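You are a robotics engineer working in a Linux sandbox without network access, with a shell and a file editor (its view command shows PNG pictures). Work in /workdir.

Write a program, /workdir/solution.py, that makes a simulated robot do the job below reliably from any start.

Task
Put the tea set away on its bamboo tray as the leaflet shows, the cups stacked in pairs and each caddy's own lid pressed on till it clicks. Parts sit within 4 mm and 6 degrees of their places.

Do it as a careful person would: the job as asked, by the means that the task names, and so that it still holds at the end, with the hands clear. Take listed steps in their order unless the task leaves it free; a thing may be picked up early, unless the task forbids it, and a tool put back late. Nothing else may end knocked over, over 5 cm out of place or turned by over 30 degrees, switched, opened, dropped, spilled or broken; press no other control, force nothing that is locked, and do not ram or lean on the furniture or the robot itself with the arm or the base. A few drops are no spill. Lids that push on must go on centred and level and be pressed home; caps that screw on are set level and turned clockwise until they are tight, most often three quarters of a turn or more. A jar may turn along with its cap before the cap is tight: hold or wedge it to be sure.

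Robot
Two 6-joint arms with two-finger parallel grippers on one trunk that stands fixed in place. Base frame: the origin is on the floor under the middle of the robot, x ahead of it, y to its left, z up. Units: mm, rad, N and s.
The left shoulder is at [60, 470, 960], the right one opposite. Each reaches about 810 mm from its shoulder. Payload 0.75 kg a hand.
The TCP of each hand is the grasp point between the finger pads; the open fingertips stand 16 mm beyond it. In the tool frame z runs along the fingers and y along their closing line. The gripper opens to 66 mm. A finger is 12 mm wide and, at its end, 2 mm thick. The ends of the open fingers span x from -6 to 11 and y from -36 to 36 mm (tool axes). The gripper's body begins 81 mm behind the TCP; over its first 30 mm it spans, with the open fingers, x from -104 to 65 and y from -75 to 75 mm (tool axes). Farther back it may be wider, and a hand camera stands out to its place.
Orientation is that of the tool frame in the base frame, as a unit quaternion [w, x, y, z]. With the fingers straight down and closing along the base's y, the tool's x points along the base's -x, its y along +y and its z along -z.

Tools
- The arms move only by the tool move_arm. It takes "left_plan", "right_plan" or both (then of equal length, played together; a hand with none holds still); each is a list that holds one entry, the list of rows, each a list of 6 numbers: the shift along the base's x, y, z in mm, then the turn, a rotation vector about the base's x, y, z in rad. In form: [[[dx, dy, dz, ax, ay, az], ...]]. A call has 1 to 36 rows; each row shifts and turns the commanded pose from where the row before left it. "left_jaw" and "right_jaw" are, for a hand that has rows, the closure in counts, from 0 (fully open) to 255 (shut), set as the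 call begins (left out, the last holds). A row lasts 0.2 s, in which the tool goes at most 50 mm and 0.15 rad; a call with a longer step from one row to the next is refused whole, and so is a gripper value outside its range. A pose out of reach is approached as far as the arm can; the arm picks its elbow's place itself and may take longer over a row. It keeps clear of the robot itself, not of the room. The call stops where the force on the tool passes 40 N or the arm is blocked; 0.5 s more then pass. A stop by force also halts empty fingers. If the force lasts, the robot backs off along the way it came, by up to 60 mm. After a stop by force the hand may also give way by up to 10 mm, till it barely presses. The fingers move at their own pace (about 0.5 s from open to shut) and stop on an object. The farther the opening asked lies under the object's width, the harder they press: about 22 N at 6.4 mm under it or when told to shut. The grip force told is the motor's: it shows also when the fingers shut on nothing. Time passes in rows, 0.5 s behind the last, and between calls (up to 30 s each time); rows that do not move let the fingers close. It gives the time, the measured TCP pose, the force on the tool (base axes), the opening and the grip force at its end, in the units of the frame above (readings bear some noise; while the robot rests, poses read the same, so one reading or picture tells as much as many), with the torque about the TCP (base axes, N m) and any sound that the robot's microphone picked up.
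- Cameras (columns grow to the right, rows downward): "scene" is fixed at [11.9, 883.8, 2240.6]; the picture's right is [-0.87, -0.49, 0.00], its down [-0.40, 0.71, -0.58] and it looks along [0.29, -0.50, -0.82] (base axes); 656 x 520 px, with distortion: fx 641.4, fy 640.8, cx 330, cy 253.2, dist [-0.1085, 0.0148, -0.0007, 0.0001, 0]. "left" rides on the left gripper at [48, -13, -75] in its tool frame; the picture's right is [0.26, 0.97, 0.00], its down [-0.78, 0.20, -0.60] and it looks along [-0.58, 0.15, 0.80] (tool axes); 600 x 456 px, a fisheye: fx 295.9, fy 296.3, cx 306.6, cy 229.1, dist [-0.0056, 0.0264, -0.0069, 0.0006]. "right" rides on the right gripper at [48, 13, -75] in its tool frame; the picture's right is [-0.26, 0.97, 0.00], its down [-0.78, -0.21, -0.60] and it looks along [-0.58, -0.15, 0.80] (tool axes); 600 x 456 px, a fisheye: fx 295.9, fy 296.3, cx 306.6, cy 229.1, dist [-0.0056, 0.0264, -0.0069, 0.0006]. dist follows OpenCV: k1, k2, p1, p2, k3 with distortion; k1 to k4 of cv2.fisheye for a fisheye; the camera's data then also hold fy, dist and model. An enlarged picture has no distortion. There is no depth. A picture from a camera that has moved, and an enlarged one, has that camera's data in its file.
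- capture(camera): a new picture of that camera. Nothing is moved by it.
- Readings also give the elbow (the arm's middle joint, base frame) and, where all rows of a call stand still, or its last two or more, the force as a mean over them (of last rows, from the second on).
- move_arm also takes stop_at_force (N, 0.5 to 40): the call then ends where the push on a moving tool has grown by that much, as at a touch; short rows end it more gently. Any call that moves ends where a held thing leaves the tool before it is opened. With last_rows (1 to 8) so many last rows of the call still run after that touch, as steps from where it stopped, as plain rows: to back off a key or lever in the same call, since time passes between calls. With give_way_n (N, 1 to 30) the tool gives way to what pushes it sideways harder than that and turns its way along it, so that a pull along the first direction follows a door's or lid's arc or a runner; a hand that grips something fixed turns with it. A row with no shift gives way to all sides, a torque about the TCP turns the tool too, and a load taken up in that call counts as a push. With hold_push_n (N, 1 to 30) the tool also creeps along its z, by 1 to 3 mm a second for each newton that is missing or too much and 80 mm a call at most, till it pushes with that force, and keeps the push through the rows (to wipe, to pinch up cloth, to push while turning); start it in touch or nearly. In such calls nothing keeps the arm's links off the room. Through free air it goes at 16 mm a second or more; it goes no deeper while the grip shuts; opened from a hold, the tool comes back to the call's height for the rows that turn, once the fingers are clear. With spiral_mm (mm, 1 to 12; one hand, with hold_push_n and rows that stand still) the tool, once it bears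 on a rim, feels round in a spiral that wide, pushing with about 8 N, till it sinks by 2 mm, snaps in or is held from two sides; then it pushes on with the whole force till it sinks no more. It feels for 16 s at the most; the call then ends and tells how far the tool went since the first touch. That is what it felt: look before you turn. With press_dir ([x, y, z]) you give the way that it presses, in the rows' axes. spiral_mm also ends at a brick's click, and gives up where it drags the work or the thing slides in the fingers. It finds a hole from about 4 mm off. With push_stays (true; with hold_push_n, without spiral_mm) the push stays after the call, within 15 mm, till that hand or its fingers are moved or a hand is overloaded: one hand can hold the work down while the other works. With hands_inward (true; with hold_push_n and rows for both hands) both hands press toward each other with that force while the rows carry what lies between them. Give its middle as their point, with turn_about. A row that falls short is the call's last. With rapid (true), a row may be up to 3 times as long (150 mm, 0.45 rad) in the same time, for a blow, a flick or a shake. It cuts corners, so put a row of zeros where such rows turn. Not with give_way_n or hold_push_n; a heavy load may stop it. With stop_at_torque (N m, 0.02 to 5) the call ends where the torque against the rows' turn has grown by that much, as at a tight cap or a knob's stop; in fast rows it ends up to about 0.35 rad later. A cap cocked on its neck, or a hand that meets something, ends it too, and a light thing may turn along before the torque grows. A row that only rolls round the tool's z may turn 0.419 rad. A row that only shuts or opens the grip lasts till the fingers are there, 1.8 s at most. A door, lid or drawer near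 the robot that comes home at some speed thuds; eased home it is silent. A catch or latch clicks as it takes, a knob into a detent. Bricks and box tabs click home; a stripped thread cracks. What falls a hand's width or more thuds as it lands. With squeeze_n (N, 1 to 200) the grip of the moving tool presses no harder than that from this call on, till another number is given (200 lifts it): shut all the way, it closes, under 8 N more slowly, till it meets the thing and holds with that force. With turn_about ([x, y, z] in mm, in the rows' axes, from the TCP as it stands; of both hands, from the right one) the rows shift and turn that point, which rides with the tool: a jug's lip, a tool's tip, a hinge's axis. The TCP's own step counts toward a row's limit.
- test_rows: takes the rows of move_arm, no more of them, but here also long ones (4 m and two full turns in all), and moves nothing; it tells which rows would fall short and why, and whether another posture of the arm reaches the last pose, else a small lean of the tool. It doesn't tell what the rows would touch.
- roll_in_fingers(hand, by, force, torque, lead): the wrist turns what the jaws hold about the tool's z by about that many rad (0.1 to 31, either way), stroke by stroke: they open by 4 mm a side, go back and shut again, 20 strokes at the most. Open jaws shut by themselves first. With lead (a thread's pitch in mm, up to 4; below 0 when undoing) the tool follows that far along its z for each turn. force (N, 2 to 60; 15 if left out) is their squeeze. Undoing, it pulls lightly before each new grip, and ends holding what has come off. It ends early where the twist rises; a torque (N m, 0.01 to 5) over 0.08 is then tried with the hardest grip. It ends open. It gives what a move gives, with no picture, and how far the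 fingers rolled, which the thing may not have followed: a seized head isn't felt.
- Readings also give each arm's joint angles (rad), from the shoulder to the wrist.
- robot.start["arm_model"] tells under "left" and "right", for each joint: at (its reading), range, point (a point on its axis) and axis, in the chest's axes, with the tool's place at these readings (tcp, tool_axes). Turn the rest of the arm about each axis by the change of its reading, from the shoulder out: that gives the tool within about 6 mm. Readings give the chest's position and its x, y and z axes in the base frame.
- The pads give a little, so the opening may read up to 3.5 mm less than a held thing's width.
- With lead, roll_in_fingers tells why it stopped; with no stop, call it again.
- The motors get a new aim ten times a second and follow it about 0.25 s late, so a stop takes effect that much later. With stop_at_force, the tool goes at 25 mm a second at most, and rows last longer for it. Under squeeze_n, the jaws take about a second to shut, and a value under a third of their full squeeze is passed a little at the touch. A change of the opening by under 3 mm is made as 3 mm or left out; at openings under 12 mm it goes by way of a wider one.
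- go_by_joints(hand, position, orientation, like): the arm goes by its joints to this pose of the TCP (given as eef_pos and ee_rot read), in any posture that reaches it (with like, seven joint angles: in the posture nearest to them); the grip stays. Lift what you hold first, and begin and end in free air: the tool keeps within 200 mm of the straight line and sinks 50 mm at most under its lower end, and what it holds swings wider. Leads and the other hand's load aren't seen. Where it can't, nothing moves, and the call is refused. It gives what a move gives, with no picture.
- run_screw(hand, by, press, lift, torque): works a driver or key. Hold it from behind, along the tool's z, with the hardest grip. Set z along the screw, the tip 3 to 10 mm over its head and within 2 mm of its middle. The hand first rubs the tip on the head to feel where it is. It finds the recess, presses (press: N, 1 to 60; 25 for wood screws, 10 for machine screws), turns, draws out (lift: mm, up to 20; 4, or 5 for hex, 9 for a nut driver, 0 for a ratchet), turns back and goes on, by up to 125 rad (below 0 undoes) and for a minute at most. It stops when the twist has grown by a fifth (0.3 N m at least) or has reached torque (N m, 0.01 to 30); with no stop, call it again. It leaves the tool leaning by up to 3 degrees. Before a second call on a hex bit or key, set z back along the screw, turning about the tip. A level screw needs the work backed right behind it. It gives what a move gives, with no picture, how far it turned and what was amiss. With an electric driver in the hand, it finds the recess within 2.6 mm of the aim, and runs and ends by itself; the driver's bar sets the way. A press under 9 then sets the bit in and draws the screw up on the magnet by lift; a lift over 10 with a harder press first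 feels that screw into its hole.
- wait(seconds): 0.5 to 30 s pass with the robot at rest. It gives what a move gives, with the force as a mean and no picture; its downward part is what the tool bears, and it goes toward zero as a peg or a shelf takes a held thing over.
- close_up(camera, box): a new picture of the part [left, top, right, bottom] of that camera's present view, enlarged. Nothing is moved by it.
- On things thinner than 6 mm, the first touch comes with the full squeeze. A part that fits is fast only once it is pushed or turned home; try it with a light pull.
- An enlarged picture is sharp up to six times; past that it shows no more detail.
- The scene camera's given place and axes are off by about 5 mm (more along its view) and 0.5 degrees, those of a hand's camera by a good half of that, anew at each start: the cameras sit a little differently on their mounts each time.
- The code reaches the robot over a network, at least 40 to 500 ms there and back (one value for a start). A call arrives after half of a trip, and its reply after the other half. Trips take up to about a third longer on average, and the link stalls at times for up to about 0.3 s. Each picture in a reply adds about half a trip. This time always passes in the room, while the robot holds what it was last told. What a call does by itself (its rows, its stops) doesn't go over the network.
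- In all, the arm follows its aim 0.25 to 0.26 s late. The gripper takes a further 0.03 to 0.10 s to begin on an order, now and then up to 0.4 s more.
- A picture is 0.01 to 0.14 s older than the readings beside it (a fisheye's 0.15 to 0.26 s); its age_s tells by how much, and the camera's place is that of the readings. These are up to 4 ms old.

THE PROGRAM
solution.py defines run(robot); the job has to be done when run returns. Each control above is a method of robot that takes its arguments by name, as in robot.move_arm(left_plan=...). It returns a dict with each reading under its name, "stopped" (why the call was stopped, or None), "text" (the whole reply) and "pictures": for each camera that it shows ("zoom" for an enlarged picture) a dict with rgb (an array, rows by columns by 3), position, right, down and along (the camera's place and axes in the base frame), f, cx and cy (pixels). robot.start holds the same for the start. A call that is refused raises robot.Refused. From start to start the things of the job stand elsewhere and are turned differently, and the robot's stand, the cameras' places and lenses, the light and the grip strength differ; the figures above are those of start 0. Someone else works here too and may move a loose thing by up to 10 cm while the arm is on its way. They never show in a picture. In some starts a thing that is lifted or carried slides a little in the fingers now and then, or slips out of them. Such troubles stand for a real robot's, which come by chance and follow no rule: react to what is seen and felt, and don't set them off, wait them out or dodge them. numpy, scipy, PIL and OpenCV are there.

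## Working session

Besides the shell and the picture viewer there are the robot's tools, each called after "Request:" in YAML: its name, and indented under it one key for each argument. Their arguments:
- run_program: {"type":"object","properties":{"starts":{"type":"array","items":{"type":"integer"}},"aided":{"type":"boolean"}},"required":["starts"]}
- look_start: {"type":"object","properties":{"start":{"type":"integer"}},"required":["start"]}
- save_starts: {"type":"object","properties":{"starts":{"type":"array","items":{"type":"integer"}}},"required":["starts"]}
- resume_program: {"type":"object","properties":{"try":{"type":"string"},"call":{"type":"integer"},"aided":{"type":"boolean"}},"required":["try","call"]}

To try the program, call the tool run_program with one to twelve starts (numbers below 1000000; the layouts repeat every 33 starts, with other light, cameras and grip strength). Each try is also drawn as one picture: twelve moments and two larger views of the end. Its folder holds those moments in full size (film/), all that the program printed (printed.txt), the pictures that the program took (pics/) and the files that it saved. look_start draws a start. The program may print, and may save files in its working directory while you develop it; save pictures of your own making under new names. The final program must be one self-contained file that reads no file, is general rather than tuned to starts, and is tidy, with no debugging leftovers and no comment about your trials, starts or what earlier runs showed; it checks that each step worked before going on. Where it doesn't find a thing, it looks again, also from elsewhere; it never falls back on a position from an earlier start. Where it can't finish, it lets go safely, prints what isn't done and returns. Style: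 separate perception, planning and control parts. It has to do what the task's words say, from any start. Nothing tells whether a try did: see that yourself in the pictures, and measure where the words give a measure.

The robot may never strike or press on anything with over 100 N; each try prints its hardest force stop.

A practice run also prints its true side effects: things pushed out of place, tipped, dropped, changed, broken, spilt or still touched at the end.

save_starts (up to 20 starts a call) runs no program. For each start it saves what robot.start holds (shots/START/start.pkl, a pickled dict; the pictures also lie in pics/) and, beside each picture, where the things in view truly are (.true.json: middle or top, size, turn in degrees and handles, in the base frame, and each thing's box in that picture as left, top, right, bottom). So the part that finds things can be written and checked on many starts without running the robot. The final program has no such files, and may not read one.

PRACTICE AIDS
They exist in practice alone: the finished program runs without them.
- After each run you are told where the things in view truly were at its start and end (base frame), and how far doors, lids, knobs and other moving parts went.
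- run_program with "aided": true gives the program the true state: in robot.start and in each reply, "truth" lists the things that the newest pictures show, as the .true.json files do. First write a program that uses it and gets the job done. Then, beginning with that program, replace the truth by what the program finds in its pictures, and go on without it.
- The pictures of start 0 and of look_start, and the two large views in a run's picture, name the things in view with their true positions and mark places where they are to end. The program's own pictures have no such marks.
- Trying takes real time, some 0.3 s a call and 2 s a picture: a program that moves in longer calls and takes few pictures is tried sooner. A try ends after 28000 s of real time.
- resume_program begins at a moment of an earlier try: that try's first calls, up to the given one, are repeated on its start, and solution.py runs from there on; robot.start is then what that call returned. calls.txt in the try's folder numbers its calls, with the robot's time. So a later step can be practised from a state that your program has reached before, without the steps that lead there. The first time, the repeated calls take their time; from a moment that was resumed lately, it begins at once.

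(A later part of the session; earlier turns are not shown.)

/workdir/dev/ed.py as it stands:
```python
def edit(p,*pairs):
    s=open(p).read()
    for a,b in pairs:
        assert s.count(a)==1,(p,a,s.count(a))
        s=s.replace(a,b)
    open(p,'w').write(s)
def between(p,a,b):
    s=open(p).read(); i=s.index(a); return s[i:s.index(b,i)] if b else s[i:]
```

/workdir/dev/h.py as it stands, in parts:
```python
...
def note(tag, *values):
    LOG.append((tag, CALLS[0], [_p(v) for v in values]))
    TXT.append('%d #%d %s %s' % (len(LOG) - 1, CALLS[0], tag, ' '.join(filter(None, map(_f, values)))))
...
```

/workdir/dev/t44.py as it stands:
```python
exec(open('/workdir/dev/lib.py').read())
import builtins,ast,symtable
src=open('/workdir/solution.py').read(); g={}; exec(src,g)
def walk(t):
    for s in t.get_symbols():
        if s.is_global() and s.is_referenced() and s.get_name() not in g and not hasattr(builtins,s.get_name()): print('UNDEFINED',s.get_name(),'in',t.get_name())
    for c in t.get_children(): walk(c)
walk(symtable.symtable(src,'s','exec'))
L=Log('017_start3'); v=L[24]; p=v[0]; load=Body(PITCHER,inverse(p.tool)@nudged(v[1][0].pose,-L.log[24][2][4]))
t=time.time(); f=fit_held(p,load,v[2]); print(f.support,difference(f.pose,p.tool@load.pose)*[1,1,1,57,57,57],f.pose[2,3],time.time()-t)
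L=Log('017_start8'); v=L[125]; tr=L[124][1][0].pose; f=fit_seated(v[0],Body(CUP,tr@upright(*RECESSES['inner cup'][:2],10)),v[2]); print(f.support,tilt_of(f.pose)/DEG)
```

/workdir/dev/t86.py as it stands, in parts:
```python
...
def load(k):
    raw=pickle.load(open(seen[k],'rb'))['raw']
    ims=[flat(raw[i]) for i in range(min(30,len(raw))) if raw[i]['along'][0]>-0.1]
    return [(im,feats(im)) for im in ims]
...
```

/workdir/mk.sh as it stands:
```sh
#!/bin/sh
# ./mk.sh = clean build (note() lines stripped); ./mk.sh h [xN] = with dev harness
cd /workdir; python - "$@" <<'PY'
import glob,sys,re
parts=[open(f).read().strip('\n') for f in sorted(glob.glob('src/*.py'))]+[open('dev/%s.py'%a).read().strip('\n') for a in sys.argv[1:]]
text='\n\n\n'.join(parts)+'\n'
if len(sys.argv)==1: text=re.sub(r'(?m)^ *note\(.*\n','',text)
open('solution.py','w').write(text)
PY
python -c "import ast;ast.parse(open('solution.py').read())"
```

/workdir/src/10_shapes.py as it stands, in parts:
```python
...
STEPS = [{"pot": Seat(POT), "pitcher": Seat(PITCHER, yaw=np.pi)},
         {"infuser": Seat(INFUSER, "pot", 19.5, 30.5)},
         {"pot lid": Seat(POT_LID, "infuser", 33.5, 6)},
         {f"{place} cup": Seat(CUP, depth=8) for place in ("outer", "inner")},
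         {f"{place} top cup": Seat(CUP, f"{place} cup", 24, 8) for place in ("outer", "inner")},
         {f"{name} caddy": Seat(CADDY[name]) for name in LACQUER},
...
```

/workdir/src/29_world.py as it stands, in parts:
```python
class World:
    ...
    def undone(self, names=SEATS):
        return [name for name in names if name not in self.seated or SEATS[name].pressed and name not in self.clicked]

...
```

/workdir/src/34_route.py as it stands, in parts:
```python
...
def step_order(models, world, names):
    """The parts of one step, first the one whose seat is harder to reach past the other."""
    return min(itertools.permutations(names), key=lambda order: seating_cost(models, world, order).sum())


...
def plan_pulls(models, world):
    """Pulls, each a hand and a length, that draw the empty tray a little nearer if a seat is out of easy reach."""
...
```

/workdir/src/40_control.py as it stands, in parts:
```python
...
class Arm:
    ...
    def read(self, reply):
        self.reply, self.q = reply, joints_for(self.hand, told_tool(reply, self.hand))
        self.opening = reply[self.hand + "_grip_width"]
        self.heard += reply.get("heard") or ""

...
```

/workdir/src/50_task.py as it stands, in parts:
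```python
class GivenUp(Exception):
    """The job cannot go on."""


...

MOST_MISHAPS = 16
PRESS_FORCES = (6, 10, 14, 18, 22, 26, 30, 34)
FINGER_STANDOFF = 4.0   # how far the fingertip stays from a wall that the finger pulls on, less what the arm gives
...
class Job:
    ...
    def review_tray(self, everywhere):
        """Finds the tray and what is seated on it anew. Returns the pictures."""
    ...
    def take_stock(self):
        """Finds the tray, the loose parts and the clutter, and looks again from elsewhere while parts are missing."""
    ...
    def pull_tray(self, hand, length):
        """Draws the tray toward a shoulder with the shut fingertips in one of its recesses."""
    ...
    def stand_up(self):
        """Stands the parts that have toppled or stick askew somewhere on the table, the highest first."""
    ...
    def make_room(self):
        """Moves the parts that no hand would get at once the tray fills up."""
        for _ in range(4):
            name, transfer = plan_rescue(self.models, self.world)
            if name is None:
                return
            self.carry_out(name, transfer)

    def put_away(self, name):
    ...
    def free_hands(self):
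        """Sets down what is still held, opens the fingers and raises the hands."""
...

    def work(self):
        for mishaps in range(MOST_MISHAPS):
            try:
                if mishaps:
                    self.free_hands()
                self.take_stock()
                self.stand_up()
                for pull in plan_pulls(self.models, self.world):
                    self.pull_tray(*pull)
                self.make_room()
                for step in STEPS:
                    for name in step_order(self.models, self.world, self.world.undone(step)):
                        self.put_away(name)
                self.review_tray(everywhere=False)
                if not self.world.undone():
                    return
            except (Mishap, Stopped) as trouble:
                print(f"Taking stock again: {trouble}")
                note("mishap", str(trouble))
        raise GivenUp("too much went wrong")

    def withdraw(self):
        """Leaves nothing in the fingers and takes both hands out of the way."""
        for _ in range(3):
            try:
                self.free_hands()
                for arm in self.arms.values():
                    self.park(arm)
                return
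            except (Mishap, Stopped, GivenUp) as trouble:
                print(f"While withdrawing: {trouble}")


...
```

```bash
cd /workdir && cat > /tmp/e4.py <<'EOF'
exec(open('/workdir/dev/ed.py').read())
old=between('src/50_task.py','    def work(self):','    def withdraw(self):')
edit('src/50_task.py',(old,'''    def put_all_away(self):
        self.take_stock()
        self.stand_up()
        for pull in plan_pulls(self.models, self.world):
            self.pull_tray(*pull)
        self.make_room()
        for step in STEPS:
            for name in step_order(self.models, self.world, self.world.undone(step)):
                self.put_away(name)
        self.review_tray(everywhere=False)

    def work(self):
        """Goes through the job, and through what is left of it after each mishap or dead end."""
        dead_ends = 0
        for _ in range(MOST_MISHAPS):
            try:
                self.free_hands()
                self.put_all_away()
                if not self.world.undone():
                    return
            except (Mishap, Stopped, DeadEnd) as trouble:
                dead_ends += isinstance(trouble, DeadEnd)
                if dead_ends > MOST_DEAD_ENDS:
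                    raise
                print(f"Taking stock again: {trouble}")
                note("mishap", str(trouble))
        raise DeadEnd("too much went wrong")

'''),
('''class GivenUp(Exception):
    """The job cannot go on."""''','''class DeadEnd(Exception):
    """With what is known of the table, the job cannot go on."""'''),
("MOST_MISHAPS = 16\n","MOST_MISHAPS, MOST_DEAD_ENDS = 16, 2\n"))
s=open('src/50_task.py').read().replace('GivenUp','DeadEnd'); open('src/50_task.py','w').write(s)
EOF
python /tmp/e4.py; grep -rn GivenUp src dev/h.py dev/x1[01].py; grep -n "left_eef_pos\|right_eef_pos" -r shots/*/start.pkl -l | head -1; python - <<'EOF'
import pickle,glob
z=[(round(pickle.load(open(f,'rb'))['left_eef_pos'][2]),round(pickle.load(open(f,'rb'))['right_eef_pos'][2])) for f in sorted(glob.glob('/workdir/shots/*/start.pkl'))]
print(min(min(a) for a in z),z)
EOF
cat src/30_plan.py src/32_grasp.py src/34_route.py
```

```text
dev/x11.py:34:            except GivenUp as trouble:
shots/0/start.pkl
954 [(1004, 1071), (976, 1028), (954, 994), (1009, 1085), (1019, 987), (986, 1036), (992, 1044), (1050, 1000), (1057, 1041), (1018, 1031), (1046, 980), (1037, 1005), (1042, 1063), (1004, 989), (1050, 992), (1009, 992), (1015, 995), (1028, 1046), (1067, 1025), (1080, 1074), (1064, 989), (1038, 1054), (1011, 955), (1026, 1004), (1049, 1042), (954, 977), (984, 1081), (995, 1033), (992, 1077), (996, 1072), (1014, 995), (1009, 1028), (1057, 1080)]
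# ---------------------------------------------------------------- planning

def bearing(hand, point):
    """The direction from the shoulder to a point, seen from above."""
    return np.arctan2(point[..., 1] - SHOULDER[hand][1], point[..., 0] - SHOULDER[hand][0])


def glide(hand, start, end, count):
    """Tool poses, easing in and out, along which the wrist goes straight and the hand turns within its range."""
    wrists = [pose[:3, 3] - WRIST * pose[:3, 2] for pose in (start, end)]
    headings = [bearing(hand, wrist) + wrap(heading_of(pose) - bearing(hand, wrist))
                for pose, wrist in zip((start, end), wrists)]
    first, last = (about_z(-heading) @ pose[:3, :3] for heading, pose in zip(headings, (start, end)))
    tipping = rotation_vector(last @ first.T)
    poses = []
    for part in (1 - np.cos(np.pi * np.arange(1, count + 1) / count)) / 2:
        axes = about_z(headings[0] + part * (headings[1] - headings[0])) @ rotation(part * tipping) @ first
        poses.append(make_pose(wrists[0] + part * (wrists[1] - wrists[0]) + WRIST * axes[:, 2], axes))
    return np.array(poses)


def lookouts(hand, random=None):
    """Tool poses, high over everything, from which the camera sees this hand's side of the table."""
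    side = 1 if hand == "left" else -1
    spots = [(420, 70, 970, 0, 10), (520, 170, 960, 0, 15), (530, 400, 960, 0, 15), (400, 420, 970, 60, 0),
             (400, 330, 970, -70, 0), (280, 400, 970, 0, 0), (290, 130, 970, 0, 0)]
    if random is not None:
        spots += random.uniform((-40, -60, -20, -40, 0), (30, 60, 0, 40, 10), (len(spots), 5))
    return [make_pose((x, side * y, z), hand_axes(side * heading * DEG, lean * DEG))
            for x, y, z, heading, lean in spots]


def telling_view(calibration, picture, random):
    """The tool pose, well over the table, from which a picture of the tray would add most to the calibration."""
    model, tray, camera = picture.model, calibration.tray, copy.copy(picture)
    marks = apply(tray, box_corners((-120, 0, 120), (-75, 0, 75), (TRAY_TOP,)))
    best = (-np.inf, None)
    for _ in range(700):
        heading = bearing(model.hand, tray[:3, 3]) + random.uniform(-1.9, 1.9)
        axes = hand_axes(heading, random.uniform(-15, 40) * DEG)
        sight = axes @ unit([random.uniform(-0.5, -0.1), random.uniform(-0.3, 0.3), 1])
        eye = marks[4] - random.uniform(190, 320) * sight
        tool = make_pose(eye - axes @ model.mount[:3, 3], axes)
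        if tool[2, 3] < TABLE_Z + 150 or tool[0, 3] > marks[:, 0].max() - 60 or model.leeway(tool) < 0:
            continue
        camera.place(tool @ model.mount)
        hidden = trace(camera.fingers, camera.eye, unit(marks - camera.eye))[1] >= 0
        if (camera.shows(camera.project(marks)) & ~hidden).sum() >= 7:
            gain = np.linalg.slogdet(calibration.doubt(model.hand, model.joints(tool)) + spread(0.2, 0.002))[1]
            best = max(best, (gain, tool), key=lambda pair: pair[0])
    return best[1]


def views_of(model, point, distance, obstacles, random):
    """Tool poses in free air from which the camera looks down on a point, and its lines of sight."""
    heading, lean, ahead, away = random.uniform((-1.3, -0.2, -0.45, 0.92), (1.3, 0.8, -0.2, 1.08), (200, 4)).T
    axes = hand_axes(bearing(model.hand, point) + heading, lean)
    sights = unit(axes[..., 2] + ahead[:, None] * axes[..., 0])
    tools = make_pose(point - distance * away[:, None] * sights - axes @ model.mount[:3, 3], axes)
    free = (model.leeway(tools) > 0.02) & (room(obstacles, tools, hand_balls(model.hand, WIDEST)) > 22)
    free &= tools[:, 2, 3] > TABLE_Z + 0.55 * distance
    return tools[free], sights[free]


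def tray_views(model, world, random):
    """Tool poses from which the camera looks steeply down on each half of the tray."""
    halves = apply(world.tray, [(-45, 0, TRAY_TOP), (45, 0, TRAY_TOP)])
    options = [views_of(model, middle, 240, world.obstacles(), random) for middle in halves]
    return [tools[np.abs(sights[:, 2] + 0.94).argmin()] for tools, sights in options if len(tools)]


def close_views(model, point, obstacles, random):
    """Tool poses from which the camera looks at a point from three sides, as far as the arm allows."""
    tools, sights = views_of(model, point, 185, obstacles, random)
    wanted = about_z(bearing(model.hand, point) + np.array([-1.6, 0, 1.6])) @ unit([0.75, 0, -1])
    return list(tools[np.unique((sights @ wanted.T).argmax(0))]) if len(tools) else []
SHALLOW_LEANS = [27, 31, 33, 35, 37, 40]    # these go with a higher grip, for tight places
LEANS = np.r_[SHALLOW_LEANS, -180:-45:7.5, -45:-20:5, -20, -10, 0, 10:51:5, 53, 56, 60:180:7.5] * DEG
SHALLOW = np.arange(len(LEANS))[:, None] < len(SHALLOW_LEANS)
HEADINGS = np.arange(0, 360, 6) * DEG
RELEASE = 9.0                           # by how much the fingers open to let go
SLIDE = 12.0                            # by how much a carried part may slide down unnoticed
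STAND_FRONT, STAND_TOP = 195.0, 860.0   # the robot keeps its hands out of its own stand
LID_TILT = 45 * DEG                     # a lid that is let go at this tilt on its edge settles upright
ELBOW_ROOM = 140.0                      # within this distance one part may be in the way of grasping another
RELAY_COST = 3.0                        # of setting a part down on the way and taking it anew


@functools.lru_cache(maxsize=None)
def hand_balls(hand, opening):
    """Rows of x, y, z in the tool frame and radius, which together outline the hand."""
    sections = np.array(FINGER_SECTIONS[::-1], float)
    balls = []
    for z in (16, 12, 8, 4, 0, -5, -10, -16, -23, -31, -40, -50, -62):
        x0, x1, y0, y1 = (np.interp(z, sections[:, 0], column) for column in sections.T[1:])
        balls += [(x, side * (opening / 2 + y), z, 0) for side in (1, -1)
                  for x, y in ((x0, y0), (x1, y0), (x0, y1), (x1, y1), ((x0 + x1) / 2, y0), ((x0 + x1) / 2, y1))]
    balls += [(x, y, -89, 13) for x in (-10, 12) for y in np.linspace(-66, 66, 9)]
    balls += [(x, -14 if hand == "left" else 14, z, 13) for x, z in ((53, -81), (50, -95), (35, -98))]
    balls += [(x, y, z, 14) for x in (-100, -83, -66) for y in (-10, 10) for z in (-102, -126)]
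    return np.array(balls + [(0, 0, z, 42) for z in (-135, -165, -200)])


def part_balls(load):
    """The outline of a held part, like that of the hand, allowing for it to slide down."""
    shape, ring = load.shape, about_z(np.arange(12) * np.pi / 6)[..., 0] * load.shape.radius
    ears = [(x + np.sign(x) * radius, 0, 14 - SLIDE) for x, radius, _ in shape.posts]
    points = np.vstack([ring - SLIDE * UP, ring + shape.height * UP, -SLIDE * UP, ears])
    return np.c_[apply(load.pose, points), np.zeros(len(points))]


def lowest(tools, balls):
    """For each tool pose, the height of the lowest ball over the table."""
    return (apply(tools, balls[:, :3])[..., 2] - balls[:, 3]).min(-1) - TABLE_Z


def room(obstacles, tools, balls):
    """For each tool pose, how far the balls stay from the obstacles; bulky ones need more, also from the table."""
    points, bulky = apply(tools, balls[:, :3]), balls[:, 3] > 0
    stand = np.maximum(points[..., 0] - STAND_FRONT, points[..., 2] - STAND_TOP)
    table = np.where(bulky, points[..., 2] - TABLE_Z, np.inf)
    clearance = np.min([obstacles.clearance(points), stand, table], 0) - balls[:, 3]
    return np.where(bulky, 0.6 * clearance + 1, clearance).min(-1)


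@functools.lru_cache(maxsize=None)
def grasps(shape):
    """The tool poses, in the shape's own frame, that hold it: by lean and by heading."""
    heading, lean = np.meshgrid(HEADINGS, LEANS)
    low, high = shape.grip[0], min(shape.grip[0] + 12, shape.height - 3)
    low, corner = low + SHALLOW * min(7, (shape.height - low) / 2), 5.5 * np.abs(np.sin(lean))
    height = np.where(np.cos(lean) > 0, low + corner, high - corner) + (16 - PINCH[2]) * np.cos(lean)
    axes = hand_axes(heading, lean)
    return make_pose(np.multiply.outer(height, UP) - axes @ PINCH, axes)


def crowding(clearance):
    return np.where(clearance > 1.5, 5 * np.exp(-clearance.clip(0) / 3), np.inf)


@functools.lru_cache(maxsize=None)
def own_costs(shape, hand, opening):
    """What each grasp costs on the shape alone: the fingers keep off handle, spout, lip, and the lid under a knob."""
    across, steep = np.sin(HEADINGS) ** 2, np.cos(LEANS)[:, None] > 0.45
    costs = SHALLOW + (shape in (POT, PITCHER)) * (0.6 * across + np.where(across < 0.64, 0, np.where(steep, 20, 1)))
    if shape.solids is POT.solids:
        aloft, ears = upright(0, 0, 2000), replace(POT, posts=[post for post in POT.posts if post[0]])
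        clearance = room(Obstacles([Body(ears, aloft)]), aloft @ grasps(shape), hand_balls(hand, opening))
        costs = costs + crowding(clearance - (shape is POT))
    return np.where(steep | (shape is not POT_LID), costs, np.inf)


def hold_costs(model, tools, obstacles, opening):
    """How awkward each tool pose is to come down to and to leave; infinite where the hand cannot be there."""
    costs, balls = np.full(tools.shape[:-2], np.inf), hand_balls(model.hand, opening)
    usable = (np.abs(lean_of(tools)) < 1.15) & (np.abs(tools[..., 2, 1]) < 0.56)
    leeway = np.zeros(costs.shape)
    leeway[usable] = np.minimum(*(model.leeway(lifted(tools[usable], height)) for height in (-4, 65)))
    tools, lean = tools[leeway > 0], lean_of(tools[leeway > 0])
    off_line = wrap(heading_of(tools) - bearing(model.hand, tools[:, :3, 3]))
    bend = np.maximum(model.joints(tools)[:, 2] - UPPER_ARM_BEND, 0.2)
    costs[leeway > 0] = ((lean / 0.6) ** 2 + (lean < -0.01) * 0.3 + (tools[:, 2, 1] / 0.35) ** 2 + 0.1 * off_line ** 2
                         + 0.5 * np.exp(-leeway[leeway > 0] / 0.1) + 0.15 / bend ** 2
                         + crowding(room(obstacles, tools, balls) * (lowest(tools, balls) > 1.5)))
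    return costs


def hold_costs_by_hand(models, body, obstacles, opening):
    tools = body.pose @ grasps(body.shape)
    return {hand: hold_costs(model, tools, obstacles, opening) for hand, model in models.items()}


def grasp_costs(models, body, obstacles, opening):
    """For each hand, the cost of each of the body's grasps."""
    return {hand: costs + own_costs(body.shape, hand, opening)
            for hand, costs in hold_costs_by_hand(models, body, obstacles, opening).items()}


def least(costs):
    return min(table.min() for table in costs.values())


def backed(tool, distance):
    """The tool pose drawn upward, square to its closing line."""
    return make_pose(distance * unit(UP - tool[2, 1] * tool[:3, 1])) @ tool


def viewing_pose(model, body, grasp, obstacles):
    """A tool pose near a grasp from which the camera looks down on all of the body."""
    axes = hand_axes(heading_of(grasp), np.arange(0, 51, 10) * DEG)
    tools = make_pose(np.r_[middle_of(body)[:2], top_of(body)] - axes @ (PINCH + 50 * UP), axes)
    costs = hold_costs(model, tools, obstacles, WIDEST + 20)
    return tools[costs.argmin()] if np.isfinite(costs.min()) else backed(grasp, body.shape.height + 35)


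@dataclass
class Transfer:
    """A part's way in one hand from where it is to a goal."""
    cost: float
    hand: str = None
    shape: Shape = None         # the part's shape, with the grip to use
    grasp: np.ndarray = None    # the tool's pose in the part's frame
    goal: np.ndarray = None     # the part's pose there, turned as the hand will hold it
    to_seat: bool = False


def cheapest(transfers):
    return min([Transfer(np.inf), *transfers], key=lambda transfer: transfer.cost)


def cheapest_transfer(shape, goal, picks, places, keep_turn):
    """The best transfer, from each hand's grasp costs at both ends; the goal's turn about its axis may be left free."""
    transfers = []
    for hand in HANDS:
        first, second = picks[hand], 1.5 * places[hand]
        if keep_turn:
            lean, pick = np.unravel_index((first + second).argmin(), first.shape)
            place = pick
        else:
            lean = (first.min(1) + second.min(1)).argmin()
            pick, place = first[lean].argmin(), second[lean].argmin()
        turned = goal @ make_pose(axes=about_z(HEADINGS[place] - HEADINGS[pick]))
        cost = first[lean, pick] + second[lean, place]
        transfers.append(Transfer(cost, hand, shape, grasps(shape)[lean, pick], turned))
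    return cheapest(transfers)


def plan_transfer(models, body, goal, obstacles, picks=None):
    """The next transfer that brings the body to the goal: straight there, or to a free spot to take it anew.

    Given the costs of picking it up among other obstacles, the transfer is always one to a free spot.
    """
    shape, best = body.shape, Transfer(np.inf)
    places = grasp_costs(models, body.at(goal), obstacles, shape.grip[1] + RELEASE)
    if picks is None:
        picks = grasp_costs(models, body, obstacles, shape.grip[2])
        best = cheapest_transfer(shape, goal, picks, places, shape.directed)
        best.to_seat = True
    if best.cost > RELAY_COST + least(picks) + 1.5 * least(places):
        for spot in free_spots(shape, obstacles):
            there = hold_costs_by_hand(models, body.at(upright(*spot)), obstacles, shape.grip[2])
            for steps in range(len(HEADINGS)) if shape.directed else [0]:
                turned = {hand: np.roll(table, -steps, 1) for hand, table in there.items()}
                first = cheapest_transfer(shape, upright(*spot, HEADINGS[steps]), picks, turned, shape.directed)
                first.cost += (RELAY_COST + cheapest_transfer(shape, goal, turned, places, shape.directed).cost
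                               + np.linalg.norm(spot - body.position) / 1000)
                best = cheapest([best, first])
    return best


def choose_transfer(models, world, name):
    """The next transfer toward a seat. Of several loose parts that fit it, the easiest is given its name."""
    goal = world.tray @ world.seat(name)
    alike = [body for body in world.loose.values() if body.shape is PARTS[name]]
    transfers = {body.name: plan_transfer(models, body, goal, world.obstacles(body.name))
                 for body in [body for body in alike if not stands(body)] or alike}
    best = min(transfers, key=lambda other: transfers[other].cost)
    world.swap_names(name, best)
    return transfers[best]


def plan_standing(models, body, obstacles, spots):
    """The next transfer that stands a part on one of these spots, if need be after laying it down another way."""
    def goals(spots, orientations):
        poses = [resting(shape, spot, axes) for spot in spots for axes in orientations]
        return [(pose, hold_costs_by_hand(models, body.at(pose), obstacles, shape.grip[2])) for pose in poses]

    def transfer(picks, goal, places):
        found = cheapest_transfer(shape, goal, picks, places, False)
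        found.cost += np.linalg.norm(goal[:3, 3] - body.position) / 300
        return found

    shape, picks = body.shape, grasp_costs(models, body, obstacles, body.shape.grip[2])
    spots = sorted(spots, key=lambda spot: np.linalg.norm(spot - body.position))
    standing_up = goals(spots, [np.eye(3)])
    options = [transfer(picks, *goal) for goal in standing_up]
    if cheapest(options).cost > 12 and shape.height < 1.2 * shape.radius:
        options += [transfer(picks, *goal) for goal in goals(spots[:16], about_z(HEADINGS[::5]) @ about_y(LID_TILT))]
    if cheapest(options).cost > 16:
        for goal, there in goals(spots[:16], about_z(HEADINGS[::5]) @ about_y(np.pi / 2)):
            options.append(transfer(picks, goal, there))
            options[-1].cost += RELAY_COST + cheapest(transfer(there, *last) for last in standing_up).cost
    return cheapest(options)


def plan_righting(models, world, body):
    """The next transfer that stands a toppled part up."""
    obstacles, shapes = world.obstacles(body.name), [body.shape, *OTHER_GRIPS.get(body.shape, ())]
    spots = free_spots(body.shape, obstacles)
    return cheapest(plan_standing(models, Body(shape, body.pose), obstacles, spots) for shape in shapes)


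def plan_clearing(models, world, body):
    """The nearest part that may keep the hands from a body, and a transfer that takes it out of the way."""
    def distance(point):
        return np.hypot(*(point - middle_of(body))[:2])

    for other in sorted(world.loose.values(), key=lambda other: distance(other.position)):
        if other is not body and stands(other) and distance(other.position) < ELBOW_ROOM:
            obstacles = world.obstacles(other.name)
            spots = [spot for spot in free_spots(other.shape, obstacles) if distance(spot) > ELBOW_ROOM + 10]
            transfer = plan_standing(models, other, obstacles, spots)
            if transfer.hand and tilt_of(transfer.goal) < DEG:
                return other.name, transfer
    return None, None


def plan_rescue(models, world):
    """A loose part that would be hemmed in by the time of its turn, and a transfer that takes it to a free spot."""
    for name, body in world.loose.items():
        last = [other for other in SEATS if PARTS[other] is body.shape][-1]
        later = world.ahead(last)
        hemmed = Obstacles([other for other in later.bodies() if other is not body], world.clutter)
        picks = grasp_costs(models, body, world.obstacles(name), body.shape.grip[2])
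        if least(grasp_costs(models, body, hemmed, body.shape.grip[2])) > least(picks) + 2:
            goal = later.tray @ later.seat(last)
            transfer = plan_transfer(models, body, goal, hemmed, picks)
            if transfer.cost < plan_transfer(models, body, goal, hemmed).cost:
                return name, transfer
    return None, None


def plan_set_down(model, load, tool, obstacles):
    """The pose on a free spot, near the tool and upright if it can be, in which the hand can leave its load."""
    below, spots = np.r_[middle_of(load.moved(tool))[:2], TABLE_Z], free_spots(load.shape, obstacles)
    if spare_room(load.shape, obstacles)[obstacles.clutter.grid.index(below)] > 2:
        spots.append(below)
    squared = about_z(np.arctan2(load.pose[1, 0], load.pose[1, 1]))     # turns the closing line onto the part's y
    best, opening = (np.inf, None), load.shape.grip[1] + RELEASE
    for tilt, spot in itertools.product((0, 1, -1, 2), spots):
        goals = resting(load.shape, spot, about_z(HEADINGS) @ about_y(tilt * np.pi / 2) @ squared)
        drop = max(2 - lowest(goals[0] @ inverse(load.pose), hand_balls(model.hand, opening)), 0)
        goals = lifted(goals, drop)
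        tools = goals @ inverse(load.pose)
        costs = (hold_costs(model, tools, obstacles, opening) + 15 * abs(tilt) + 2 * drop
                 + np.linalg.norm(spot - below) / 60 + np.abs(wrap(heading_of(tools) - heading_of(tool))))
        best = min(best, (costs.min(), goals[costs.argmin()]), key=lambda pair: pair[0])
    return best[1]


def spare_room(shape, obstacles):
    """For each place on the cloth, how much room would be left round a part that stood there."""
    beside = obstacles.clearance(obstacles.clutter.grid.at(TABLE_Z + 5)) - shape.reach
    return np.minimum(beside, 3 * (obstacles.clutter.inland - shape.radius - 4))


def free_spots(shape, obstacles):
    """Places on the cloth, a hand's width apart, with room to set a part down."""
    places, spare, spots = obstacles.clutter.grid.xy, spare_room(shape, obstacles), []
    while spare.max() > 8:
        spot = places.reshape(-1, 2)[spare.argmax()]
        spare[np.linalg.norm(places - spot, axis=-1) < 55] = 0
        spots.append(np.r_[spot, TABLE_Z])
    return spots


def pressing_pose(models, point):
    """The hand, and its pose with the shut fingertips on the point, that can press there most nearly upright."""
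    best = (np.inf, None, None)
    for (hand, model), lean in itertools.product(models.items(), np.arange(10, 61, 5) * DEG):
        axes = hand_axes(bearing(hand, point), lean)
        tool = make_pose(point - axes @ FINGERTIP, axes)
        leeway = min(model.leeway(lifted(tool, -10)), model.leeway(lifted(tool, 45)))
        if leeway > 0:
            best = min(best, (lean + np.exp(-leeway / 0.08), hand, tool), key=lambda option: option[0])
    return best[1:]
FARTHEST_PULL = 40.0    # how far the tray may be moved from where it stood


def drawn_in(model, tool, by):
    """The tool pose drawn level toward the shoulder by this much, or by more if the arm would not reach it."""
    wrist = tool[:3, 3] - WRIST * tool[:3, 2] - apply(model.stand, SHOULDER[model.hand])
    excess = np.hypot(*wrist[:2]) - np.sqrt(max(598.0 ** 2 - wrist[2] ** 2, 0))
    return make_pose(np.r_[-unit(wrist[:2]) * max(by, excess), 0]) @ tool


def plan_route(model, start, end, balls, obstacles):
    """Tool poses to pass on the way: up, across at a height that clears everything, and down to the end."""
    def raised(tool, level):
        return drawn_in(model, lifted(tool, max(level - lowest(tool, balls), 0)), 0)

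    best = (-np.inf, None)
    for inward, level in itertools.product((0, 80, 160), range(80, 230, 15)):
        first, last = raised(start, level), raised(end, level)
        stops = [first, drawn_in(model, first, inward), drawn_in(model, last, inward), last]
        poses = np.vstack([glide(model.hand, a, b, 24) for a, b in zip(stops, stops[1:])])
        spare = min(room(obstacles, poses, balls).min() - 16, lowest(poses, balls).min() - 45,
                    300 * (model.leeway(poses).min() + 0.04))
        best = max(best, (spare, stops), key=lambda pair: pair[0])
        if spare > 0:
            break
    return [*best[1], end]


def seating_cost(models, world, order):
    """The costs of the hands' poses at the seats, if these parts are put away in this order."""
    world, costs = copy.copy(world), []
    for name in order:
        goal = Body(PARTS[name], world.tray @ world.seat(name))
        places = grasp_costs(models, goal, Obstacles(world.on_tray(), world.clutter), goal.shape.grip[1] + RELEASE)
        world.seated = {**world.seated, name: world.seat(name)}
        costs.append(min(least(places), 50))
    return np.array(costs)


def step_order(models, world, names):
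    """The parts of one step, first the one whose seat is harder to reach past the other."""
    return min(itertools.permutations(names), key=lambda order: seating_cost(models, world, order).sum())


def worst_seat(models, tray, clutter):
    """The cost of the seat that would be hardest to reach with the tray at this pose."""
    world, worst = World(tray), 0
    world.clutter = clutter
    for step in STEPS:
        worst = max(worst, min(seating_cost(models, world, order).max() for order in itertools.permutations(step)))
        world.seated.update({name: world.seat(name) for name in step})
    return worst


def pull_on(tray, hand):
    """Of the recess nearest to this hand: a point just over its middle, its radius, and the way to the shoulder."""
    recesses = [(apply(tray, (x, y, RECESS_FLOOR + 5)), radius) for x, y, radius in RECESSES.values()]
    middle, radius = min(recesses, key=lambda recess: np.linalg.norm(recess[0] - SHOULDER[hand]))
    return middle, radius, unit((SHOULDER[hand] - middle) * [1, 1, 0])


def pulled(tray, hand, length):
    """The tray's pose after such a pull; it slides and turns as its friction on the cloth has it."""
    middle, _, way = pull_on(tray, hand)
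    lever = (middle - tray[:3, 3]) * [1, 1, 0]
    turn = np.cross(lever, length * way) / (TRAY_HALF @ TRAY_HALF / 3 + lever @ lever)
    return nudged(tray, np.r_[length * way - np.cross(turn, lever), turn])


def plan_pulls(models, world):
    """Pulls, each a hand and a length, that draw the empty tray a little nearer if a seat is out of easy reach."""
    best = (0 if world.seated else worst_seat(models, world.tray, world.clutter) - 0.5, [])
    corners = np.array([(-1, -1), (1, -1), (1, 1), (-1, 1)]) * TRAY_HALF
    outline = sampled_lines(*(np.c_[ends, np.full(4, 5)] for ends in (corners, np.roll(corners, 1, 0))), 10)[0]
    obstacles = Obstacles(world.loose.values(), world.clutter)
    for count, length in ((2, 25), (2, 18), (1, 36), (1, 22)) if best[0] > 3.5 else ():
        for hands in itertools.permutations(HANDS, count):
            tray, possible = world.tray, True
            for hand in hands:
                possible &= pressing_pose({hand: models[hand]}, pull_on(tray, hand)[0])[0] is not None
                tray = pulled(tray, hand, length)
                possible &= obstacles.clearance(apply(tray, outline)).min() > 6
            if possible and np.linalg.norm(tray[:3, 3] - world.first_tray[:3, 3]) < FARTHEST_PULL:
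                best = min(best, (worst_seat(models, tray, world.clutter), [(hand, length) for hand in hands]))
    return best[1]
```

```bash
cd /workdir && sed -i 's/GivenUp/DeadEnd/' dev/x11.py && ./mk.sh && python dev/t44.py; awk 'length>120{print FILENAME": "FNR}' solution.py; ./mk.sh h && mkdir -p bak/src_034 && cp src/* bak/src_034/
```

```text
UNDEFINED name in top
UNDEFINED side in top
UNDEFINED top in top
UNDEFINED place in top
UNDEFINED step in top
UNDEFINED seat in top
UNDEFINED z in top
UNDEFINED x0 in top
UNDEFINED x1 in top
UNDEFINED y0 in top
UNDEFINED y1 in top
UNDEFINED x in top
UNDEFINED y in top
0.5372235495819614 [  0.32  -0.1  -24.77   0.81   0.79   2.  ] 744.3977614427168 0.8570549488067627
0.774590118819244 10.178647399127877
```

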